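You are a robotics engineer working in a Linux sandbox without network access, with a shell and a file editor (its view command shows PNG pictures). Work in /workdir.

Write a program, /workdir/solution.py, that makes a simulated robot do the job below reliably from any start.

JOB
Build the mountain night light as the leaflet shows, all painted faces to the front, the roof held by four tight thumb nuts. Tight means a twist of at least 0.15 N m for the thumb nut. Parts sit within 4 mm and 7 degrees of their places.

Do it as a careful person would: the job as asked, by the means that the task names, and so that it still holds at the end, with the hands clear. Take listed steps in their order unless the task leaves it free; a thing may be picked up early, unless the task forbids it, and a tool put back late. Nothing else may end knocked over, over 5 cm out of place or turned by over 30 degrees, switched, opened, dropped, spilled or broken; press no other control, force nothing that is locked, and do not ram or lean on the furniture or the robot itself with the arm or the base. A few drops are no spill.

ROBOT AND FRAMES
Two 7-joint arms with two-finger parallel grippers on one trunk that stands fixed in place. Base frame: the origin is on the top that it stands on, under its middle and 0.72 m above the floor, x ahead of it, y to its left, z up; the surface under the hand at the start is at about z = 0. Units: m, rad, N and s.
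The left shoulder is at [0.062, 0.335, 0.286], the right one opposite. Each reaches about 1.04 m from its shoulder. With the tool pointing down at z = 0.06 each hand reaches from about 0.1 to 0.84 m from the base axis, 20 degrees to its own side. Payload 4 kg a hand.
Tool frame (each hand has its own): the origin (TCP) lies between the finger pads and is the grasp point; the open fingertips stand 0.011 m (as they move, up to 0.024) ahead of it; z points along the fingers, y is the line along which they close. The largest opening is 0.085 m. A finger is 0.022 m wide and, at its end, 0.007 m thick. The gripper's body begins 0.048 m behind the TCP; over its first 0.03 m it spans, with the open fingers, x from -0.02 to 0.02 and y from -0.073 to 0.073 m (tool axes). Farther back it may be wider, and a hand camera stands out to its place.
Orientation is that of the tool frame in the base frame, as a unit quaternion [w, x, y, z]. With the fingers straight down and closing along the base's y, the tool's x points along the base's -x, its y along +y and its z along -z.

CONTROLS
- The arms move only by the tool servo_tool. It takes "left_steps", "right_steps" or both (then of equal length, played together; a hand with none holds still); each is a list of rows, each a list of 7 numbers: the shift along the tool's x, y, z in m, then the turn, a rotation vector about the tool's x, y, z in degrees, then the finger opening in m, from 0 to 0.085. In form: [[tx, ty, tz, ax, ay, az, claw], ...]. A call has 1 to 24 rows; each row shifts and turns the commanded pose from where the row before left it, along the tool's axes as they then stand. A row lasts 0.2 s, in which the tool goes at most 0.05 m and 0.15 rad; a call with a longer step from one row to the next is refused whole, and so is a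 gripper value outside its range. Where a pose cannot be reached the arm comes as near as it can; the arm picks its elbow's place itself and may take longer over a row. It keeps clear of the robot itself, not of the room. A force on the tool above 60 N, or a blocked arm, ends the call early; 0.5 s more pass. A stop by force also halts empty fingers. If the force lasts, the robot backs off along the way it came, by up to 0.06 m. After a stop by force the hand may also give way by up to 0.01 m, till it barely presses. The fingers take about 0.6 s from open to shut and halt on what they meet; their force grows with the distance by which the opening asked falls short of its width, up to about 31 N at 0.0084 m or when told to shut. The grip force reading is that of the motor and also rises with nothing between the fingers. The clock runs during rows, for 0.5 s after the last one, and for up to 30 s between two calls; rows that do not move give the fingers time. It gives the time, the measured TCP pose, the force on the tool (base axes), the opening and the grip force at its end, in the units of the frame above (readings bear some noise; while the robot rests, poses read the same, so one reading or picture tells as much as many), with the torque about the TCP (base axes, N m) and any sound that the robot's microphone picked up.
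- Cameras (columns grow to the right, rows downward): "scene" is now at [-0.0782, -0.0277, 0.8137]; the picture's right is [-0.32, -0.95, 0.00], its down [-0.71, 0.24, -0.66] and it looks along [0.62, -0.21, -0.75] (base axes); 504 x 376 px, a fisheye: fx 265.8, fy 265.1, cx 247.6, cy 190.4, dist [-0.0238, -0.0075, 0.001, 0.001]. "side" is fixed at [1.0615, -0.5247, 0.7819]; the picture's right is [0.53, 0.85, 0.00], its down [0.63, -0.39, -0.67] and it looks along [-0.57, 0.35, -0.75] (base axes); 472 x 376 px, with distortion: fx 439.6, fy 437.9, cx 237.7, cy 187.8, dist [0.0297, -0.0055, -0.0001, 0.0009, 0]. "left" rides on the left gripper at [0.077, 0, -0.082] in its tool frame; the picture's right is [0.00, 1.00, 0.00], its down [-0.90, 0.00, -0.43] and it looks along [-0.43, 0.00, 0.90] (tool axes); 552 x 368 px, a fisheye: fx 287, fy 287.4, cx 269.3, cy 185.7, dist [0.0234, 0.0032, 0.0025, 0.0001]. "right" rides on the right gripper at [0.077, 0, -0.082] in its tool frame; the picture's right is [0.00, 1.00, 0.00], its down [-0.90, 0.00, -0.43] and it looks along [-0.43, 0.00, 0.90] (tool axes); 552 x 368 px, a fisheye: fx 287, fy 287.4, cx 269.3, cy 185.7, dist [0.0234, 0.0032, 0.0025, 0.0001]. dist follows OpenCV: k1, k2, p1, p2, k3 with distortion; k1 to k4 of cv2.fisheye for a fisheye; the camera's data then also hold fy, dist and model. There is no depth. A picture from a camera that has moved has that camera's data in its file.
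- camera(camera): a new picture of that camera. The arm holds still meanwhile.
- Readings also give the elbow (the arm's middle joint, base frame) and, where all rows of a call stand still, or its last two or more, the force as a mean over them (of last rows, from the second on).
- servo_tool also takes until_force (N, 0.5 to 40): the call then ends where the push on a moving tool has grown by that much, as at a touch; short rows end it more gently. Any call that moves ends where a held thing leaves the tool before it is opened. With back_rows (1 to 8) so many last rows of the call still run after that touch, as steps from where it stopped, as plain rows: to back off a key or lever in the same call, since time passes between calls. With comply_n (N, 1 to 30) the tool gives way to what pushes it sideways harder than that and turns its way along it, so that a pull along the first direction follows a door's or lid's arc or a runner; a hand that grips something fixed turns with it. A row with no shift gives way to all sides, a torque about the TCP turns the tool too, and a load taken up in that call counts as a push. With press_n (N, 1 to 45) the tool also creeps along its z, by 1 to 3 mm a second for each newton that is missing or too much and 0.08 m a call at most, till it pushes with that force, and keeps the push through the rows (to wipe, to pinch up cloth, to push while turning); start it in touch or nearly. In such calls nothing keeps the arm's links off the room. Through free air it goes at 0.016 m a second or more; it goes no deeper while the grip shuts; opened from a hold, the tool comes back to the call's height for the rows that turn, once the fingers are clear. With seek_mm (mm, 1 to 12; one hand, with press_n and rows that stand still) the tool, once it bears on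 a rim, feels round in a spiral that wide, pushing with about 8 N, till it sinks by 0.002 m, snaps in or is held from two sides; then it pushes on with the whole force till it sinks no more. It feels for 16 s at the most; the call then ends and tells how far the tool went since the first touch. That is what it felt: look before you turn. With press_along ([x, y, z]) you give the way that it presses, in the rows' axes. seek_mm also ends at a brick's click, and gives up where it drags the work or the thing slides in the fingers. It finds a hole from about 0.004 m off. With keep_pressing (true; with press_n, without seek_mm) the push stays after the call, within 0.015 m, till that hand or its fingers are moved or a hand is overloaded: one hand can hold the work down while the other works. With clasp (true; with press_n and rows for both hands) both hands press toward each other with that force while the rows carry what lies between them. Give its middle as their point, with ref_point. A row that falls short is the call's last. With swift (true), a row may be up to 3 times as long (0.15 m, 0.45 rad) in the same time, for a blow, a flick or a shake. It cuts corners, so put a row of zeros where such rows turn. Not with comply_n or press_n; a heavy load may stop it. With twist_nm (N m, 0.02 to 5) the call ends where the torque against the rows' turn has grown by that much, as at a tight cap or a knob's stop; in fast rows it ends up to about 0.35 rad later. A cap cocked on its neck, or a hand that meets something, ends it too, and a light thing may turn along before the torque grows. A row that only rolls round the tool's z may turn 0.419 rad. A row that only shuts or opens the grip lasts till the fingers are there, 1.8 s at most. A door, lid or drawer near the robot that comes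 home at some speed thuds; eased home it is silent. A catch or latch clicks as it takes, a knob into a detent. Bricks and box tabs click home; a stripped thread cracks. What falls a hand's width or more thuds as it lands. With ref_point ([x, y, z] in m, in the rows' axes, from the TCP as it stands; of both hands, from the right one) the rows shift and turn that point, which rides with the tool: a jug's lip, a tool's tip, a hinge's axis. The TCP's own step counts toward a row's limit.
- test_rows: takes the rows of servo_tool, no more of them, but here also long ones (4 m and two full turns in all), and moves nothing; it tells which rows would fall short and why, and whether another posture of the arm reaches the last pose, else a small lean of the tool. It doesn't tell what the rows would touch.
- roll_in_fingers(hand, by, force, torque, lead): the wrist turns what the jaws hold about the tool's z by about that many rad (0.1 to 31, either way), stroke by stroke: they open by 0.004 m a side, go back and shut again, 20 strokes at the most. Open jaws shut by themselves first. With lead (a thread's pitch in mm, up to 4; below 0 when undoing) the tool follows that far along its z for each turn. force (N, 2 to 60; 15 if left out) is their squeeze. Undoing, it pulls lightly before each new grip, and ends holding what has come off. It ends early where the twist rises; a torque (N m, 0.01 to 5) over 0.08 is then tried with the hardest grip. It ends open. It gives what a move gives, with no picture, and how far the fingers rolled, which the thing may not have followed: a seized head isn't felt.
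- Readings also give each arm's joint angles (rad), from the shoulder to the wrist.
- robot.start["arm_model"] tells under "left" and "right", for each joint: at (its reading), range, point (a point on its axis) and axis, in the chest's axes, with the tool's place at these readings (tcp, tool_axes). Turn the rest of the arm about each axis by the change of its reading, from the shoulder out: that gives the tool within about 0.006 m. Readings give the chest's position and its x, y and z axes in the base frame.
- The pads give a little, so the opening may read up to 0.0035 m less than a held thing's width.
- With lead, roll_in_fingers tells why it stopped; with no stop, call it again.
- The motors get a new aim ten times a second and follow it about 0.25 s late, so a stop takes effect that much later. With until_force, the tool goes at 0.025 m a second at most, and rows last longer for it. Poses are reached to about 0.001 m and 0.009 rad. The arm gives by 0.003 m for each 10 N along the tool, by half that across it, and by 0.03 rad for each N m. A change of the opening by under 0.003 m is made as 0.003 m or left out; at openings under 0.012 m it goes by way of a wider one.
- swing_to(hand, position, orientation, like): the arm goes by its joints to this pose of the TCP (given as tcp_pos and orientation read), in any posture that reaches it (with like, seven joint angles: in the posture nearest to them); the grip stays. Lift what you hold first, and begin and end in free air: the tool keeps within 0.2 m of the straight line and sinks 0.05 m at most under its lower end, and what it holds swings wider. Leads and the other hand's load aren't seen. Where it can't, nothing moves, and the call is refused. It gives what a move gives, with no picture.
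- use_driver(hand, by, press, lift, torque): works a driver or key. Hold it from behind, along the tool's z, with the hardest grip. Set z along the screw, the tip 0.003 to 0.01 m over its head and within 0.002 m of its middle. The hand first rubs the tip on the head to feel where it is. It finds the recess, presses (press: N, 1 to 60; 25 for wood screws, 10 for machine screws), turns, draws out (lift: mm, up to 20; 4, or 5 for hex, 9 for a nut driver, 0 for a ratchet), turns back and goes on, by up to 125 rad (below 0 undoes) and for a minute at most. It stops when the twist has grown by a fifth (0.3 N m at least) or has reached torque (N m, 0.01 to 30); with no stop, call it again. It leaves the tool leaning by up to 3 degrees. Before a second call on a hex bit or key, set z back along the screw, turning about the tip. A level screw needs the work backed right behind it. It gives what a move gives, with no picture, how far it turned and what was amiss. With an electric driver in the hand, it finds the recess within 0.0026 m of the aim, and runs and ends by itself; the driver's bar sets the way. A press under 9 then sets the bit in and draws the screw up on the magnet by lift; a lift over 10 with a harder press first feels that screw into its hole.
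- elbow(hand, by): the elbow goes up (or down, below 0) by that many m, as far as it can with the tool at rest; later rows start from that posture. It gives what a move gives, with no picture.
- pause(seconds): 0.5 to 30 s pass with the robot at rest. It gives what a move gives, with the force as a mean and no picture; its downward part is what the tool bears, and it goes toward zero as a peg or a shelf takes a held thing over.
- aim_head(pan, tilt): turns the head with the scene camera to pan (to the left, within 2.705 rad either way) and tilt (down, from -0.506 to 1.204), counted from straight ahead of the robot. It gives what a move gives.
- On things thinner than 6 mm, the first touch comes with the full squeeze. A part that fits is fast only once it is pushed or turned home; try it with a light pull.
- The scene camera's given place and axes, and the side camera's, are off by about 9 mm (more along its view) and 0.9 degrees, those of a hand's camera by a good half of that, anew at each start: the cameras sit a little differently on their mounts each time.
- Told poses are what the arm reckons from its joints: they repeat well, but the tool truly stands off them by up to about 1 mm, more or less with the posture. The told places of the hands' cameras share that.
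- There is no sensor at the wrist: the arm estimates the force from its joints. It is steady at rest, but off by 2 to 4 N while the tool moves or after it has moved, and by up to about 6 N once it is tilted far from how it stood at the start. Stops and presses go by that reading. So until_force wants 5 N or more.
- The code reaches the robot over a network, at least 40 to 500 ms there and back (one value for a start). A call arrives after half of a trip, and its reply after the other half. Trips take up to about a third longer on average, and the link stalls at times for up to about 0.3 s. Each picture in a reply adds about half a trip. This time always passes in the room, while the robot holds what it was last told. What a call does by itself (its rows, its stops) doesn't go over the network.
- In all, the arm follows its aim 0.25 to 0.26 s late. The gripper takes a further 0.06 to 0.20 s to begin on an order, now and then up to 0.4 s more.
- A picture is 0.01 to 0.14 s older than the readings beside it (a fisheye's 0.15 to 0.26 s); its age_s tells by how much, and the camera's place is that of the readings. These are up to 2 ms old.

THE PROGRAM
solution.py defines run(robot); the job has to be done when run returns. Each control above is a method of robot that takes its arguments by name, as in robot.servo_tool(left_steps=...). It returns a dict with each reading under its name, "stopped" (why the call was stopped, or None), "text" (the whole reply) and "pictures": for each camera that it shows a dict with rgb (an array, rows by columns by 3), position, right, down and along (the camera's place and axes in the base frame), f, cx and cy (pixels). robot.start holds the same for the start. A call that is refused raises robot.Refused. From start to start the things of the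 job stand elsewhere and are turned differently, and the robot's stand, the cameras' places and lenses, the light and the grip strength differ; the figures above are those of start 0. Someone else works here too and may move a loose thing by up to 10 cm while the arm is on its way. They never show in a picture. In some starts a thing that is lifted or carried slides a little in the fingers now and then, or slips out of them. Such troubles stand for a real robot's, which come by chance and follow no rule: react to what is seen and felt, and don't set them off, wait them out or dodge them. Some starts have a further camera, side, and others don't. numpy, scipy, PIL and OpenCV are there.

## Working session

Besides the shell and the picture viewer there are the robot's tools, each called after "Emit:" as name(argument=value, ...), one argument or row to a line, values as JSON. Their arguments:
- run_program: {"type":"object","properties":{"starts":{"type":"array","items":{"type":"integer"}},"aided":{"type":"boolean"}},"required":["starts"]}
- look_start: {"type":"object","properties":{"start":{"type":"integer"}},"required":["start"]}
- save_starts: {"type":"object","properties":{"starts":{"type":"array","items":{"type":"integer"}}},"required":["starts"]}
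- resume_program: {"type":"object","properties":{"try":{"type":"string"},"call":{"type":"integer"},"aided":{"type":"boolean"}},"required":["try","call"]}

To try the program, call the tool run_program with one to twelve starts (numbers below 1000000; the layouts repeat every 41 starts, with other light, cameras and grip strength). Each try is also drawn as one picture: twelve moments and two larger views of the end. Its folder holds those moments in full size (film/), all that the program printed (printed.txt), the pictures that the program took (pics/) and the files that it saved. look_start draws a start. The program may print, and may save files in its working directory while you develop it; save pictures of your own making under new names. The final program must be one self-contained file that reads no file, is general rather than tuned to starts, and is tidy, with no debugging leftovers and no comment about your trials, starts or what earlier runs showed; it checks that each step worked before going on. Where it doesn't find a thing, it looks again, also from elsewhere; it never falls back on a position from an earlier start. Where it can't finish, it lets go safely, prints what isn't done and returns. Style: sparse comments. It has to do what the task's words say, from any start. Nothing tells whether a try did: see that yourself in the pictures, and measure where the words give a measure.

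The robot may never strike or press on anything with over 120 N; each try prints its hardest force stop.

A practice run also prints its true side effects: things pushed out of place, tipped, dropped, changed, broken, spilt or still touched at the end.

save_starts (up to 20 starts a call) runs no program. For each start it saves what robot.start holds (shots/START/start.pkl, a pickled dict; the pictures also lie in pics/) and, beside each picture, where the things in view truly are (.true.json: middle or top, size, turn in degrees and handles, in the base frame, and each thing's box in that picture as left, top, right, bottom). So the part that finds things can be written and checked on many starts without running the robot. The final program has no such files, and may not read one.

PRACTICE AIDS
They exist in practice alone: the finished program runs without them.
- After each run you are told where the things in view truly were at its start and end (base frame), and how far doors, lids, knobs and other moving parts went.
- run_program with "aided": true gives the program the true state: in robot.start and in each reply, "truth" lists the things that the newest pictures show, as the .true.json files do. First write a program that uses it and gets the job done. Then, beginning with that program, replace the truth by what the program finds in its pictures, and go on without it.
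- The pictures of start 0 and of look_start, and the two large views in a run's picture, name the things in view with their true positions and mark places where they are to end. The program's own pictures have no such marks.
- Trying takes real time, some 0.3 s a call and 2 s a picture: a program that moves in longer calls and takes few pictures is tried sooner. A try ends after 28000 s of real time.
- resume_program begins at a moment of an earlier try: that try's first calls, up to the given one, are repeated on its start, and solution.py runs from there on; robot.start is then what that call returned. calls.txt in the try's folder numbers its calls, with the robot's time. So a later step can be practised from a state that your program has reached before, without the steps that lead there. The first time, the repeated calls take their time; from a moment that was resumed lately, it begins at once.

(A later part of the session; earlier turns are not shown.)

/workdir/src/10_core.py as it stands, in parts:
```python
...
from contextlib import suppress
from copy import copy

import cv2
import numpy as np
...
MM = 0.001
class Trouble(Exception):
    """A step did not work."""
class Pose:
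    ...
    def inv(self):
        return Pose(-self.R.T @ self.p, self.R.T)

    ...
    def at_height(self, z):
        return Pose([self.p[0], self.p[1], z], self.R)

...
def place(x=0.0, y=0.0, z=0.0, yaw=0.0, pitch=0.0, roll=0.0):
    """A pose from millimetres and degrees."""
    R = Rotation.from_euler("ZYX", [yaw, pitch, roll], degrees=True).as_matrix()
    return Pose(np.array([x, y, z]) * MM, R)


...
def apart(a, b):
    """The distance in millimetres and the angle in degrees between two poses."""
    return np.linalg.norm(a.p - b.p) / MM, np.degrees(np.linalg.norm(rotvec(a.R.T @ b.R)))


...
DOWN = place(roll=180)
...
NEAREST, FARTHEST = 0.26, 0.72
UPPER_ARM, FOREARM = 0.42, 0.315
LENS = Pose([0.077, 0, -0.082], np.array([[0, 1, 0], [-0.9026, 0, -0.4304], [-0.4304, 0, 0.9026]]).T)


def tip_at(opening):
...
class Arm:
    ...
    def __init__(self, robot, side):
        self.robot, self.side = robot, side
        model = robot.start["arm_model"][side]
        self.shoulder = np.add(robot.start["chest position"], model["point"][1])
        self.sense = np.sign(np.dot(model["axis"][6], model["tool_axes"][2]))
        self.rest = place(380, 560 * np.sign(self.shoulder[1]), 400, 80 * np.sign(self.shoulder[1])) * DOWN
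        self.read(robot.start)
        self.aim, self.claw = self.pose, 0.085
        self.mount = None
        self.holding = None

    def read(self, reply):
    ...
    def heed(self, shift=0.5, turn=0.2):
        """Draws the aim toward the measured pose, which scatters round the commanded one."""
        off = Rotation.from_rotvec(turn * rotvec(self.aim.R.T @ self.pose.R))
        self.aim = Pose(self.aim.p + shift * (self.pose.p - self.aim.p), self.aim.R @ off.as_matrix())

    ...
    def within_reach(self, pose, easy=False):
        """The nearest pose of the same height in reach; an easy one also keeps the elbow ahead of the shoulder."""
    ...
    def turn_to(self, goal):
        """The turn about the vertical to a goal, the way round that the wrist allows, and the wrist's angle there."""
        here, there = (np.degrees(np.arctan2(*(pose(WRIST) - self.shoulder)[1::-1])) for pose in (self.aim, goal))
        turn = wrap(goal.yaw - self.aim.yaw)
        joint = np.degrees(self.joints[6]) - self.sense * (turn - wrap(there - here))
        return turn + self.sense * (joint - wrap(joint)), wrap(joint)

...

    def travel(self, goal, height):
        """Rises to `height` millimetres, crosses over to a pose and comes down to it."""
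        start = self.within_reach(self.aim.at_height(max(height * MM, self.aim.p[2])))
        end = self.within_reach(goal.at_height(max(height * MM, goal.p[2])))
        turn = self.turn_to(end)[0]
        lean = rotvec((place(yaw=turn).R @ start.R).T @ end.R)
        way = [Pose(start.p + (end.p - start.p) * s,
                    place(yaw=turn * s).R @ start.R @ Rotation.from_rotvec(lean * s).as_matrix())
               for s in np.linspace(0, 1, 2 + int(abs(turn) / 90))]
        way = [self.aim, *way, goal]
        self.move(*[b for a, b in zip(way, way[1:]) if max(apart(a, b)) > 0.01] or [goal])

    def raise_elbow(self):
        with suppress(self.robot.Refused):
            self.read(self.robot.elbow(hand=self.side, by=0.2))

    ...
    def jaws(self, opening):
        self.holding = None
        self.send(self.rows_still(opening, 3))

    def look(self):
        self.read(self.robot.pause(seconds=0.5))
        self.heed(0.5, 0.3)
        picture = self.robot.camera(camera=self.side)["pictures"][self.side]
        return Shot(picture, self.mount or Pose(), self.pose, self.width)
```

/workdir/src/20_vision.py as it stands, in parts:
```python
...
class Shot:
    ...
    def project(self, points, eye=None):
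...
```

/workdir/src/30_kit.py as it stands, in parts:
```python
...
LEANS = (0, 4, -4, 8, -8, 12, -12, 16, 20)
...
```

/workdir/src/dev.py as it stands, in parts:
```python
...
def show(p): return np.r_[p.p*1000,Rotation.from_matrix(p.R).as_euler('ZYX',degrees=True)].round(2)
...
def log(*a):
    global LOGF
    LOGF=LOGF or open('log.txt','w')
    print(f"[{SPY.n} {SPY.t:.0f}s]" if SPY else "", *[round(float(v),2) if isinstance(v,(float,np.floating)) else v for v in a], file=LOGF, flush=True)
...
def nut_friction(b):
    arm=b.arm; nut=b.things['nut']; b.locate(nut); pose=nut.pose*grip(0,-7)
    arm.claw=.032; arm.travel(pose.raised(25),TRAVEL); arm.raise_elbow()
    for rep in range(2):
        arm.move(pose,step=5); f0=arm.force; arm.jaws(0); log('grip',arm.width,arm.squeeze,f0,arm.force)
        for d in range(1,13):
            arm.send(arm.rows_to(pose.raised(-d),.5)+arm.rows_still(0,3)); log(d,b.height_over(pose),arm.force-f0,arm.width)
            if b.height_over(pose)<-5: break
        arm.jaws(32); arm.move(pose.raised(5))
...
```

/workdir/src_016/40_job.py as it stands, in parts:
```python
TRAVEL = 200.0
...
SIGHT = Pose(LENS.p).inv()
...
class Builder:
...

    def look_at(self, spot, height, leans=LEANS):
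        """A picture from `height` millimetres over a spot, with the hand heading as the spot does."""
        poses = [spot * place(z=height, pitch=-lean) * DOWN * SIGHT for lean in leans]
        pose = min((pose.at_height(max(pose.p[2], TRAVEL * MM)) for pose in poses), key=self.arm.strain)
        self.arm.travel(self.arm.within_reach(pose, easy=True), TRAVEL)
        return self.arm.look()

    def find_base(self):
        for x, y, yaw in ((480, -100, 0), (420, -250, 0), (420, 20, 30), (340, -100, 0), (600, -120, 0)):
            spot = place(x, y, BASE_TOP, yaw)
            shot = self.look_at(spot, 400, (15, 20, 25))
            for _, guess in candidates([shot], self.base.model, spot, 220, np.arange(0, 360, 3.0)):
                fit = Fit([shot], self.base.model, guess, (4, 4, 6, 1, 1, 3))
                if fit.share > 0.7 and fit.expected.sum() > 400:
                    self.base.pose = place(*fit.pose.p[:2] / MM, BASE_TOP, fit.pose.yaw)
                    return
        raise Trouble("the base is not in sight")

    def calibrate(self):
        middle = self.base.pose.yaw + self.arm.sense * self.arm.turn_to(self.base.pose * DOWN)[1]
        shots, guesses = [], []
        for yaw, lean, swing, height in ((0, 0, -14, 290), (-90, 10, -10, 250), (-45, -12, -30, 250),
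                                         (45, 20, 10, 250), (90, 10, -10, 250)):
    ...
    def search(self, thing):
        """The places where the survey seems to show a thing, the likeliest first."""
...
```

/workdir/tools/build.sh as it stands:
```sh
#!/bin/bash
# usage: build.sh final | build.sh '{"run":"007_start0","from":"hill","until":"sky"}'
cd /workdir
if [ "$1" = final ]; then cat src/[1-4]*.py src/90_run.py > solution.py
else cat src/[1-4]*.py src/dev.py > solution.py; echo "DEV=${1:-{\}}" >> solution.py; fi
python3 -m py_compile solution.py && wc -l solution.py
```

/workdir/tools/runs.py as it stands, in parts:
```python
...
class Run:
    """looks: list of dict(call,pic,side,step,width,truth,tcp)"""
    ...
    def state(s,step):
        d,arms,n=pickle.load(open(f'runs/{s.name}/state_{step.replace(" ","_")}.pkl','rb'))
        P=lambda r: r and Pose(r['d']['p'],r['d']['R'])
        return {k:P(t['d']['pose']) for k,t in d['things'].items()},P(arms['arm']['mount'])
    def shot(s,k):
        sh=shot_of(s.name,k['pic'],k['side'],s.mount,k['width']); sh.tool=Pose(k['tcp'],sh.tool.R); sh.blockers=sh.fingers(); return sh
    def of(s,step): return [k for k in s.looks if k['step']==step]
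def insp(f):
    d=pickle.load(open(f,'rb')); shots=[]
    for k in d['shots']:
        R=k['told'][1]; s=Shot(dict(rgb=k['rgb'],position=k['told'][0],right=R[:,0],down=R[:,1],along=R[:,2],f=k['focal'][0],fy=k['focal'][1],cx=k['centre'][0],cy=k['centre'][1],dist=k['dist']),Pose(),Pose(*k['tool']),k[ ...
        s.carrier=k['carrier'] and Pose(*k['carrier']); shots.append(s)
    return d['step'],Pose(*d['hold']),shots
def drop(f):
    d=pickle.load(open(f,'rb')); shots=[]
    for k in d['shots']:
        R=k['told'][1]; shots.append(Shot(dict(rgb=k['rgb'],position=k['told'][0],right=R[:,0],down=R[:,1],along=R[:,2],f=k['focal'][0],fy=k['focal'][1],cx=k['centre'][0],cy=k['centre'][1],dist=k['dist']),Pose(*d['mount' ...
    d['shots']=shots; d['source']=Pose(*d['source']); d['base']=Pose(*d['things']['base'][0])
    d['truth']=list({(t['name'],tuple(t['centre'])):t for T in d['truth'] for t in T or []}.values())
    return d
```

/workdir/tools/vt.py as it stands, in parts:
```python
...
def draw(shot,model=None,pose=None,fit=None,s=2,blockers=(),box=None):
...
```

```bash
cd /workdir && cat runs/017_start2/log.txt | grep -v "File\|^ *\^\|search" | cut -c1-200 | head -20; grep search runs/017_start2/log.txt | cut -c1-150; grep -v truth runs/017_start2/trace.txt | cut -c1-200
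```

```text
[38 64s]   refit nut [ 0.01 -0.76 -0.03  0.    0.    0.  ] 1.0 48 [0.09 0.09 0.3  0.   0.   0.  ]
[39 66s] Traceback (most recent call last):
    if cfg.get('alone'): return globals()[cfg['alone']](b)
                                ~~~~~~~~~~~~~~~~~~~~~~~^^^
    arm.claw=.032; arm.travel(pose.raised(25),TRAVEL); arm.raise_elbow()
                   ~~~~~~~~~~^^^^^^^^^^^^^^^^^^^^^^^^
    self.move(*[b for a, b in zip(way, way[1:]) if max(apart(a, b)) > 0.01] or [goal])
    ~~~~~~~~~^^^^^^^^^^^^^^^^^^^^^^^^^^^^^^^^^^^^^^^^^^^^^^^^^^^^^^^^^^^^^^^^^^^^^^^^^
    self.send([row for goal in goals for row in self.rows_to(goal, step, turn)])
    ~~~~~~~~~^^^^^^^^^^^^^^^^^^^^^^^^^^^^^^^^^^^^^^^^^^^^^^^^^^^^^^^^^^^^^^^^^^^
    raise Trouble(stopped)
<run_path>.Trouble: stopped in row 6 (left hand): the force on the tool passed its limit at 60 N (the readings are from after the stop); the commanded pose is now the measured one

[39 66s] real 11.46
[35 60s]   search nut 0.82 [ 191.08 -119.13  -12.09    0.      0.      0.  ] 0.99 [32 63] [32 64]
[35 60s]   search nut 0.82 [ 246.93 -119.11  -12.09    0.      0.      0.  ] 0.99 [32 63] [32 64]
[35 60s]   search nut 0.79 [ 143.35 -104.2   -12.09    0.      0.      0.  ] 0.97 [32 68] [32 71]
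[35 60s]   search nut 0.78 [ 287.68 -102.16  -12.09    0.      0.      0.  ] 1.0 [32 56] [32 56]
[35 60s]   search nut 0.47 [239.67 -67.61 -12.09   0.     0.     0.  ] 0.55 [18 35] [32 64]
[35 60s]   search nut 0.45 [298.66 117.   -12.09   0.     0.     0.  ] 0.51 [32 11] [32 53]
[35 60s]   search nut 0.42 [141.86 116.97 -12.09   0.     0.     0.  ] 0.49 [22 19] [26 57]
[35 60s]   search nut 0.41 [157.6  -67.53 -12.09   0.     0.     0.  ] 0.5 [18 30] [32 64]
[35 60s]   search nut 0.4 [176.35 -67.66 -12.09   0.     0.     0.  ] 0.5 [16 32] [32 64]
[35 60s]   search nut 0.4 [303.09 -67.73 -12.09   0.     0.     0.  ] 0.85 [16 29] [16 37]
36 63.4 servo_tool {'left_steps': 5} [0.5665, -0.0629, 0.2101] [-0.6, -2.5, -0.2] [0.42, -0.01, 0.05] 0.0853 0.1 [0.564, 0.908, -0.283, 0.773, 0.225, 1.478, -1.478] None ["left joints allow a turn abo
37 64.5 pause {'seconds': 0.5} [0.5665, -0.0629, 0.2101] [-0.7, -2.5, -0.2] [0.39, -0.03, 0.07] 0.0853 0.1 [0.564, 0.908, -0.283, 0.773, 0.225, 1.478, -1.478] None []
38 64.5 camera {'camera': 'left'} None None None None None None None 
39 66.5 servo_tool {'left_steps': 6} [0.6288, -0.0138, 0.0864] [-0.4, -3.3, 1.4] [0.52, -0.06, -0.06] 0.0317 0.3 [0.445, 1.073, -0.283, 0.829, 0.258, 1.265, -1.368] stopped in row 6 (left hand): the f
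```

```bash
cd /workdir && sed -i "s/b.locate(nut); pose=nut.pose\*grip(0,-7)/b.locate(nut); nut.pose=None; b.locate(nut); pose=nut.pose*grip(0,-7,0,-90); log(arm.strain(pose))/" src/dev.py && tools/build.sh '{"run":"016_start2","from":"title plate","alone":"nut_friction"}'
```

```text
1395 solution.py
```

Emit:
resume_program(
  try="016_start2",
  call=35,
  aided=true,
)

```text
start 2: the program ran to its end; ended at 119 s after 40 calls; force stops 0; side effects: none; picture: runs/018_start2/film.png
truly, at the start (base frame, m): night light base middle [0.448, -0.028, 0.079], turned 41.0 degrees; title plate middle [0.344, -0.276, 0.022], turned 41.0 degrees; tent figure middle [0.531, -0.124, 0.029], turned 41.0 degrees; pine figure middle [0.487, -0.162, 0.035], turned 41.0 degrees; cabin figure middle [0.576, -0.085, 0.03], turned 41.0 degrees; forest panel middle [0.32, -0.248, 0.037], turned 41.0 degrees; hill panel middle [0.296, -0.22, 0.042], turned 41.0 degrees; mountain panel middle [0.272, -0.192, 0.054], turned 41.0 degrees; sky panel middle [0.248, -0.164, 0.063], turned 41.0 degrees; side screen middle [0.222, -0.134, 0.063], turned 41.0 degrees; side screen middle [0.197, -0.105, 0.063], turned 41.0 degrees; light bar middle [0.372, 0.059, 0.021], turned 41.0 degrees; night light roof middle [0.577, 0.159, 0.034], turned 41.0 degrees; corner pillar middle [0.598, 0.027, 0.058], turned 41.0 degrees; corner pillar middle [0.635, 0.058, 0.058], turned 41.0 degrees; corner pillar middle [0.671, 0.09, 0.058], turned 41.0 degrees
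truly, at the end (base frame, m): night light base middle [0.448, -0.028, 0.079], turned 41.0 degrees; title plate middle [0.345, -0.276, 0.022], turned 41.0 degrees; tent figure middle [0.531, -0.124, 0.029], turned 41.0 degrees; pine figure middle [0.487, -0.162, 0.035], turned 41.0 degrees; cabin figure middle [0.576, -0.085, 0.03], turned 41.0 degrees; forest panel middle [0.32, -0.248, 0.037], turned 41.0 degrees; hill panel middle [0.296, -0.22, 0.042], turned 41.0 degrees; mountain panel middle [0.272, -0.192, 0.054], turned 41.0 degrees; sky panel middle [0.248, -0.164, 0.063], turned 41.0 degrees; side screen middle [0.222, -0.134, 0.063], turned 41.0 degrees; side screen middle [0.197, -0.105, 0.063], turned 41.0 degrees; light bar middle [0.373, 0.059, 0.021], turned 41.0 degrees; night light roof middle [0.577, 0.159, 0.034], turned 41.0 degrees; corner pillar middle [0.599, 0.027, 0.058], turned 41.0 degrees; corner pillar middle [0.635, 0.058, 0.058], turned 41.0 degrees; corner pillar middle [0.671, 0.089, 0.058], turned 41.0 degrees
```

```bash
cd /workdir && cat runs/018_start2/log.txt | grep -v "File\|^ *\^\|search" | cut -c1-200 | head -40
```

```text
[38 64s]   refit nut [-0.16 -0.5  -0.03  0.    0.    0.  ] 0.96 48 [0.1  0.09 0.3  0.   0.   0.  ]
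[41 66s]   refit nut [-0.09 -0.82 -0.03  0.    0.    0.  ] 1.0 48 [0.09 0.09 0.3  0.   0.   0.  ]
[41 66s] 0.0
[45 74s] grip 22.7 20.9 [ 0.7 -2.   0.7] [ 0.7 -1.7  0.6]
[46 76s] 1 0.2 [-0.6  0.5  2.3] 22.7
[47 78s] 2 0.2 [-1.2  0.8  3.7] 22.7
[48 79s] 3 0.2 [-1.1  0.8  3.7] 22.7
[49 81s] 4 0.1 [-1.9  1.1  5.1] 22.7
[50 82s] 5 0.1 [-2.5  1.4  6.4] 22.7
[51 84s] 6 0.1 [-1.1  0.9  7.1] 22.7
[52 85s] 7 0.1 [-1.8  1.2  8.6] 22.7
[53 87s] 8 0.1 [-2.3  1.5  9.7] 22.7
[54 88s] 9 0.1 [-2.9  1.9 11.1] 22.7
[55 90s] 10 -1.5 [-2.9  1.8 11.5] 22.7
[56 92s] 11 -2.1 [-3.1  2.1 11.6] 22.7
[57 93s] 12 -3.2 [-2.6  1.8 11.6] 22.7
[61 98s] grip 22.7 20.9 [-1.9 -1.1  0.7] [-1.8 -1.3  0.8]
[62 100s] 1 0.1 [-0.3 -0.1  2.6] 22.7
[63 101s] 2 0.1 [-0.9  0.2  4. ] 22.7
[64 103s] 3 0.1 [-1.3  0.5  5.4] 22.7
[65 104s] 4 -0.1 [-1.7  0.7  6.5] 22.7
[66 106s] 5 -0.5 [-2.3  0.8  7.8] 22.7
[67 108s] 6 -0.5 [-2.2  0.7  7.7] 22.7
[68 109s] 7 -0.7 [-3.3  1.5  9.1] 22.7
[69 111s] 8 -0.7 [-4.1  1.9 10.9] 22.7
[70 112s] 9 -1.0 [-3.1  1.6 11.1] 22.7
[71 114s] 10 -2.0 [-2.9  1.5 11.5] 22.7
[72 115s] 11 -3.0 [-2.8  1.3 12.1] 22.7
[73 117s] 12 -3.9 [-2.4  0.8 11.9] 22.7
```

```bash
cd /workdir && grep -h roll_in runs/0{09,10,11,12}*/trace.txt | sed 's/\[[-0-9., ]*\]//g' | cut -c1-420 | head -20; python3 - <<'E'
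exec(open('tools/runs.py').read())
r=Run('015_start15'); ims=[]
step,hold,shots=insp('runs/015_start15/insp_0498.pkl')
for s in shots:
    u,v=s.project(s.carrier(np.array([0,0,.02]))).astype(int); ims.append(draw(s,s=6,box=(u-35,v-35,u+35,v+35)))
k=r.of('nut 1')[0]; s=r.shot(k); u,v=s.project(r.state('tightening nut 1')[0]['base'].p*0+s.eye.p*[1,1,0]+[0,0,.02]).astype(int); ims.append(draw(s,s=6,box=(u-35,v-35,u+35,v+35)))
print([t for k in r.looks[-3:] for t in k['truth'] if 'nut' in t[0]])
cv2.imwrite('view/a.png',np.hstack(ims)[...,::-1])
E
```

```text
262 474.7 roll_in_fingers {'hand': 'right', 'by': 15, 'force': 15, 'torque': 0.22, 'lead': 1}    0.0348 0.1  None ['fingers rolled: 14.992', 'strokes: 6']
265 510.6 roll_in_fingers {'hand': 'right', 'by': 15, 'force': 15, 'torque': 0.22, 'lead': 1}    0.0343 0.0  the twist at the wrist rose to the torque asked for ['fingers rolled: 2.025', 'strokes: 4', 'stopped: the twist at the wrist rose to the torque asked for']
[]
```

View /workdir/view/a.png

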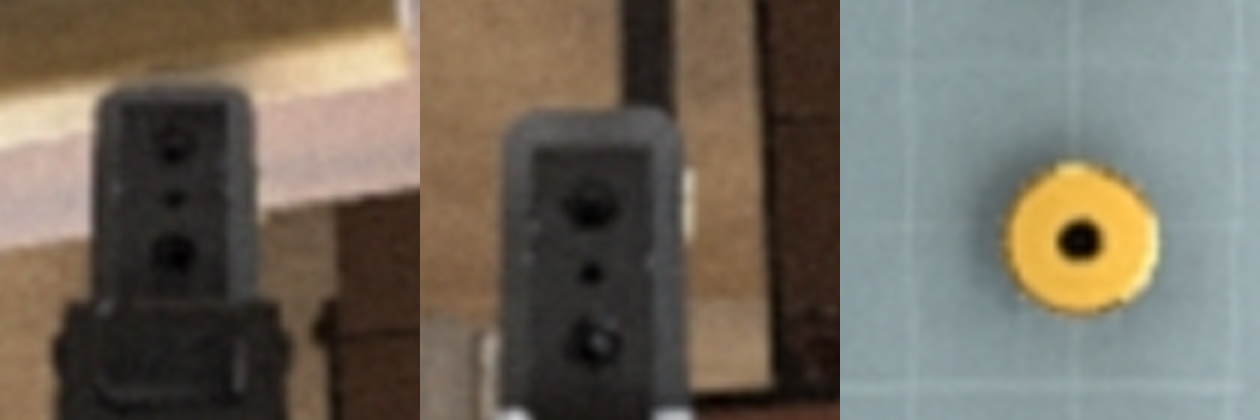

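```bash
cd /workdir
python3 - <<'E'
import glob,re,collections,numpy as np
H=collections.defaultdict(list); N=collections.defaultdict(list)
for f in glob.glob('runs/01[56]*/log.txt'):
    step=None; hs=[]
    for l in open(f):
        m=re.search(r'== (.*)',l)
        if m:
            if hs: H[step.split()[0]].append(hs[-1]); N[step.split()[0]].append(len(hs))
            step=m[1]; hs=[]
        m=re.search(r'entry \(.*?\) \d+ \[(.*?)\]',l)
        if m: hs.append(round(float(m[1].split()[2]),1))
for k in H: print(k,sorted(H[k]),N[k])
exec(open('tools/runs.py').read())
for f in sorted(glob.glob('runs/016*/drop_*.pkl')):
    d=drop(f)
    if d['step']=='roof':
        print(f[14:-14],[((d['source'].inv()(t['centre'])/MM).round().tolist(),t['tilt']) for t in d['truth'] if 'roof' in t['name']][-1:],end=' ')
E
```

```text
title [-0.2, -0.2, -0.2, -0.2, -0.1, -0.0, 0.1, 0.1, 0.1, 0.1, 0.1, 0.1, 0.1, 0.4, 1.0] [1, 1, 1, 1, 1, 1, 3, 1, 1, 2, 1, 1, 2, 1, 1]
pine [-0.8, -0.1, 0.0, 0.1, 0.2] [1, 1, 1, 1, 1]
tent [-0.2, -0.2, -0.1, 0.0, 0.2] [1, 1, 1, 1, 1]
cabin [-0.1, 0.0, 0.0, 0.1, 1.5] [1, 1, 1, 139, 1]
forest [-0.4, -0.2, -0.2, -0.2, -0.2, -0.1, 0.0, 0.0, 0.2, 0.2, 0.3, 0.4, 18.1] [1, 1, 1, 1, 1, 15, 1, 1, 1, 1, 1, 1, 1]
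hill [-0.4, -0.3, -0.1, -0.1, 0.0, 0.0, 0.0, 0.1, 0.1, 0.2, 0.3] [1, 1, 1, 1, 1, 1, 1, 1, 1, 1, 1]
mountain [-0.3, -0.2, -0.1, -0.1, 0.0, 0.1, 0.1, 0.1, 0.3] [1, 1, 1, 1, 1, 1, 1, 1, 2]
light [0.3, 0.9, 1.4] [2, 1, 3]
sky [-0.1, 0.0, 0.1, 0.1, 0.3, 0.5] [1, 1, 1, 1, 1, 1]
left [-0.1, 0.3] [1, 1]
right [-0.2, 0.5] [1, 1]
pillar [106.0, 106.1, 106.1, 106.2, 106.7, 106.7, 108.0, 108.8] [1, 1, 1, 1, 2, 1, 1, 1]
roof [-0.2, 0.4] [1, 3]
nut [5.1, 5.3, 5.5, 5.7, 6.1, 6.1, 6.3] [1, 1, 1, 2, 1, 1, 1]
0 [([-2.0, 0.0, 9.0], 0)] 10 [([1.0, 1.0, 9.0], 0)] 11 [([-1.0, 0.0, 9.0], 0)] 19 [([1.0, -1.0, 9.0], 0)] 2 [([-0.0, -0.0, 9.0], 0)] 3 [([-0.0, -0.0, 9.0], 0)] 4 [([-0.0, -0.0, 9.0], 0)] 5 [([0.0, -0.0, 9.0], 0)] 7 [([1.0, -1.0, 9.0], 0)] 
```

```bash
cd /workdir && cp -r src src_018 && python3 - <<'E'
import re
s=open('src/10_core.py').read()
s=s.replace("from copy import copy\n","from copy import copy\nfrom functools import cache\n")
s=s.replace("UPPER_ARM, FOREARM = 0.42, 0.315\n","UPPER_ARM, FOREARM = 0.42, 0.315\nTRAVEL = 200.0\nLEANS = (0, 4, -4, 8, -8, 12, -12, 16, 20)\n")
s=s.replace("[-0.4304, 0, 0.9026]]).T)\n","[-0.4304, 0, 0.9026]]).T)\nSIGHT = Pose(LENS.p).inv()\n")
s=s.replace('''        self.mount = None
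        self.holding = None
''','''        self.mount = self.holding = self.strength = None
''')
s=s.replace("def travel(self, goal, height):","def travel(self, goal, height=TRAVEL):")
s=s.replace('''    def look(self):
''','''    def grasp(self, width, doubt=1.5):
        self.jaws(0)
        log("  gripped", show(self.aim.inv() * self.pose), self.width, self.squeeze, self.force)
        if self.width < 2 or abs(self.width - width) > doubt:
            self.jaws(min(max(self.width + 4, width + 10), 85))
            raise Trouble("the fingers did not close on it")
        self.holding, self.strength = self.width, self.squeeze
        self.heed()

    def look(self):
''')
s+='''
    def look_at(self, spot, height, leans=LEANS):
        """A picture from `height` millimetres over a spot, with the hand heading as the spot does."""
        poses = [spot * place(z=height, pitch=-lean) * DOWN * SIGHT for lean in leans]
        pose = min((pose.at_height(max(pose.p[2], TRAVEL * MM)) for pose in poses), key=self.strain)
        self.travel(self.within_reach(pose, easy=True))
        return self.look()

    def look_closely(self, point):
        """Pictures of a place from all sides."""
        spot = place(*point[:2] / MM, 25, np.degrees(np.arctan2(*(point - self.shoulder)[1::-1])))
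        middle, shots = self.sense * self.turn_to(spot * DOWN)[1], []
        for yaw in (-140, -70, 0, 70, 140):
            poses = [spot * place(pitch=lean) * place(yaw=middle + yaw) * place(130, 0, 270) * DOWN * SIGHT
                     for lean in (0, 6, -6, 12, -12, 18, 24)]
            poses = [pose.at_height(max(pose.p[2], TRAVEL * MM)) for pose in poses]
            pose = min(poses, key=lambda pose: round(apart(pose, self.within_reach(pose, easy=True))[0]))
            self.travel(self.within_reach(pose, easy=True))
            self.raise_elbow()
            shots.append(self.look())
        return shots
'''
open('src/10_core.py','w').write(s)
E
python3 - <<'E'
import json,glob
T=json.load(open(glob.glob('/workdir/shots/0/pics/*scene*.true.json')[0]))
print([ (t['name'],t.get('size')) for t in (T if isinstance(T,list) else T.get('things',T))][:20])
E
```

```text
[('night light base', [0.18, 0.14, 0.142]), ('title plate', [0.1, 0.004, 0.028]), ('tent figure', [0.028, 0.004, 0.041]), ('pine figure', [0.018, 0.004, 0.054]), ('cabin figure', [0.024, 0.004, 0.042]), ('forest panel', [0.128, 0.004, 0.057]), ('hill panel', [0.128, 0.004, 0.068]), ('mountain panel', [0.128, 0.004, 0.092]), ('sky panel', [0.128, 0.004, 0.11]), ('side screen', [0.09, 0.004, 0.11]), ('side screen', [0.09, 0.004, 0.11]), ('light bar', [0.09, 0.015, 0.026]), ('night light roof', [0.18, 0.14, 0.027]), ('corner pillar', [0.016, 0.016, 0.1]), ('corner pillar', [0.016, 0.016, 0.1]), ('corner pillar', [0.016, 0.016, 0.1])]
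```

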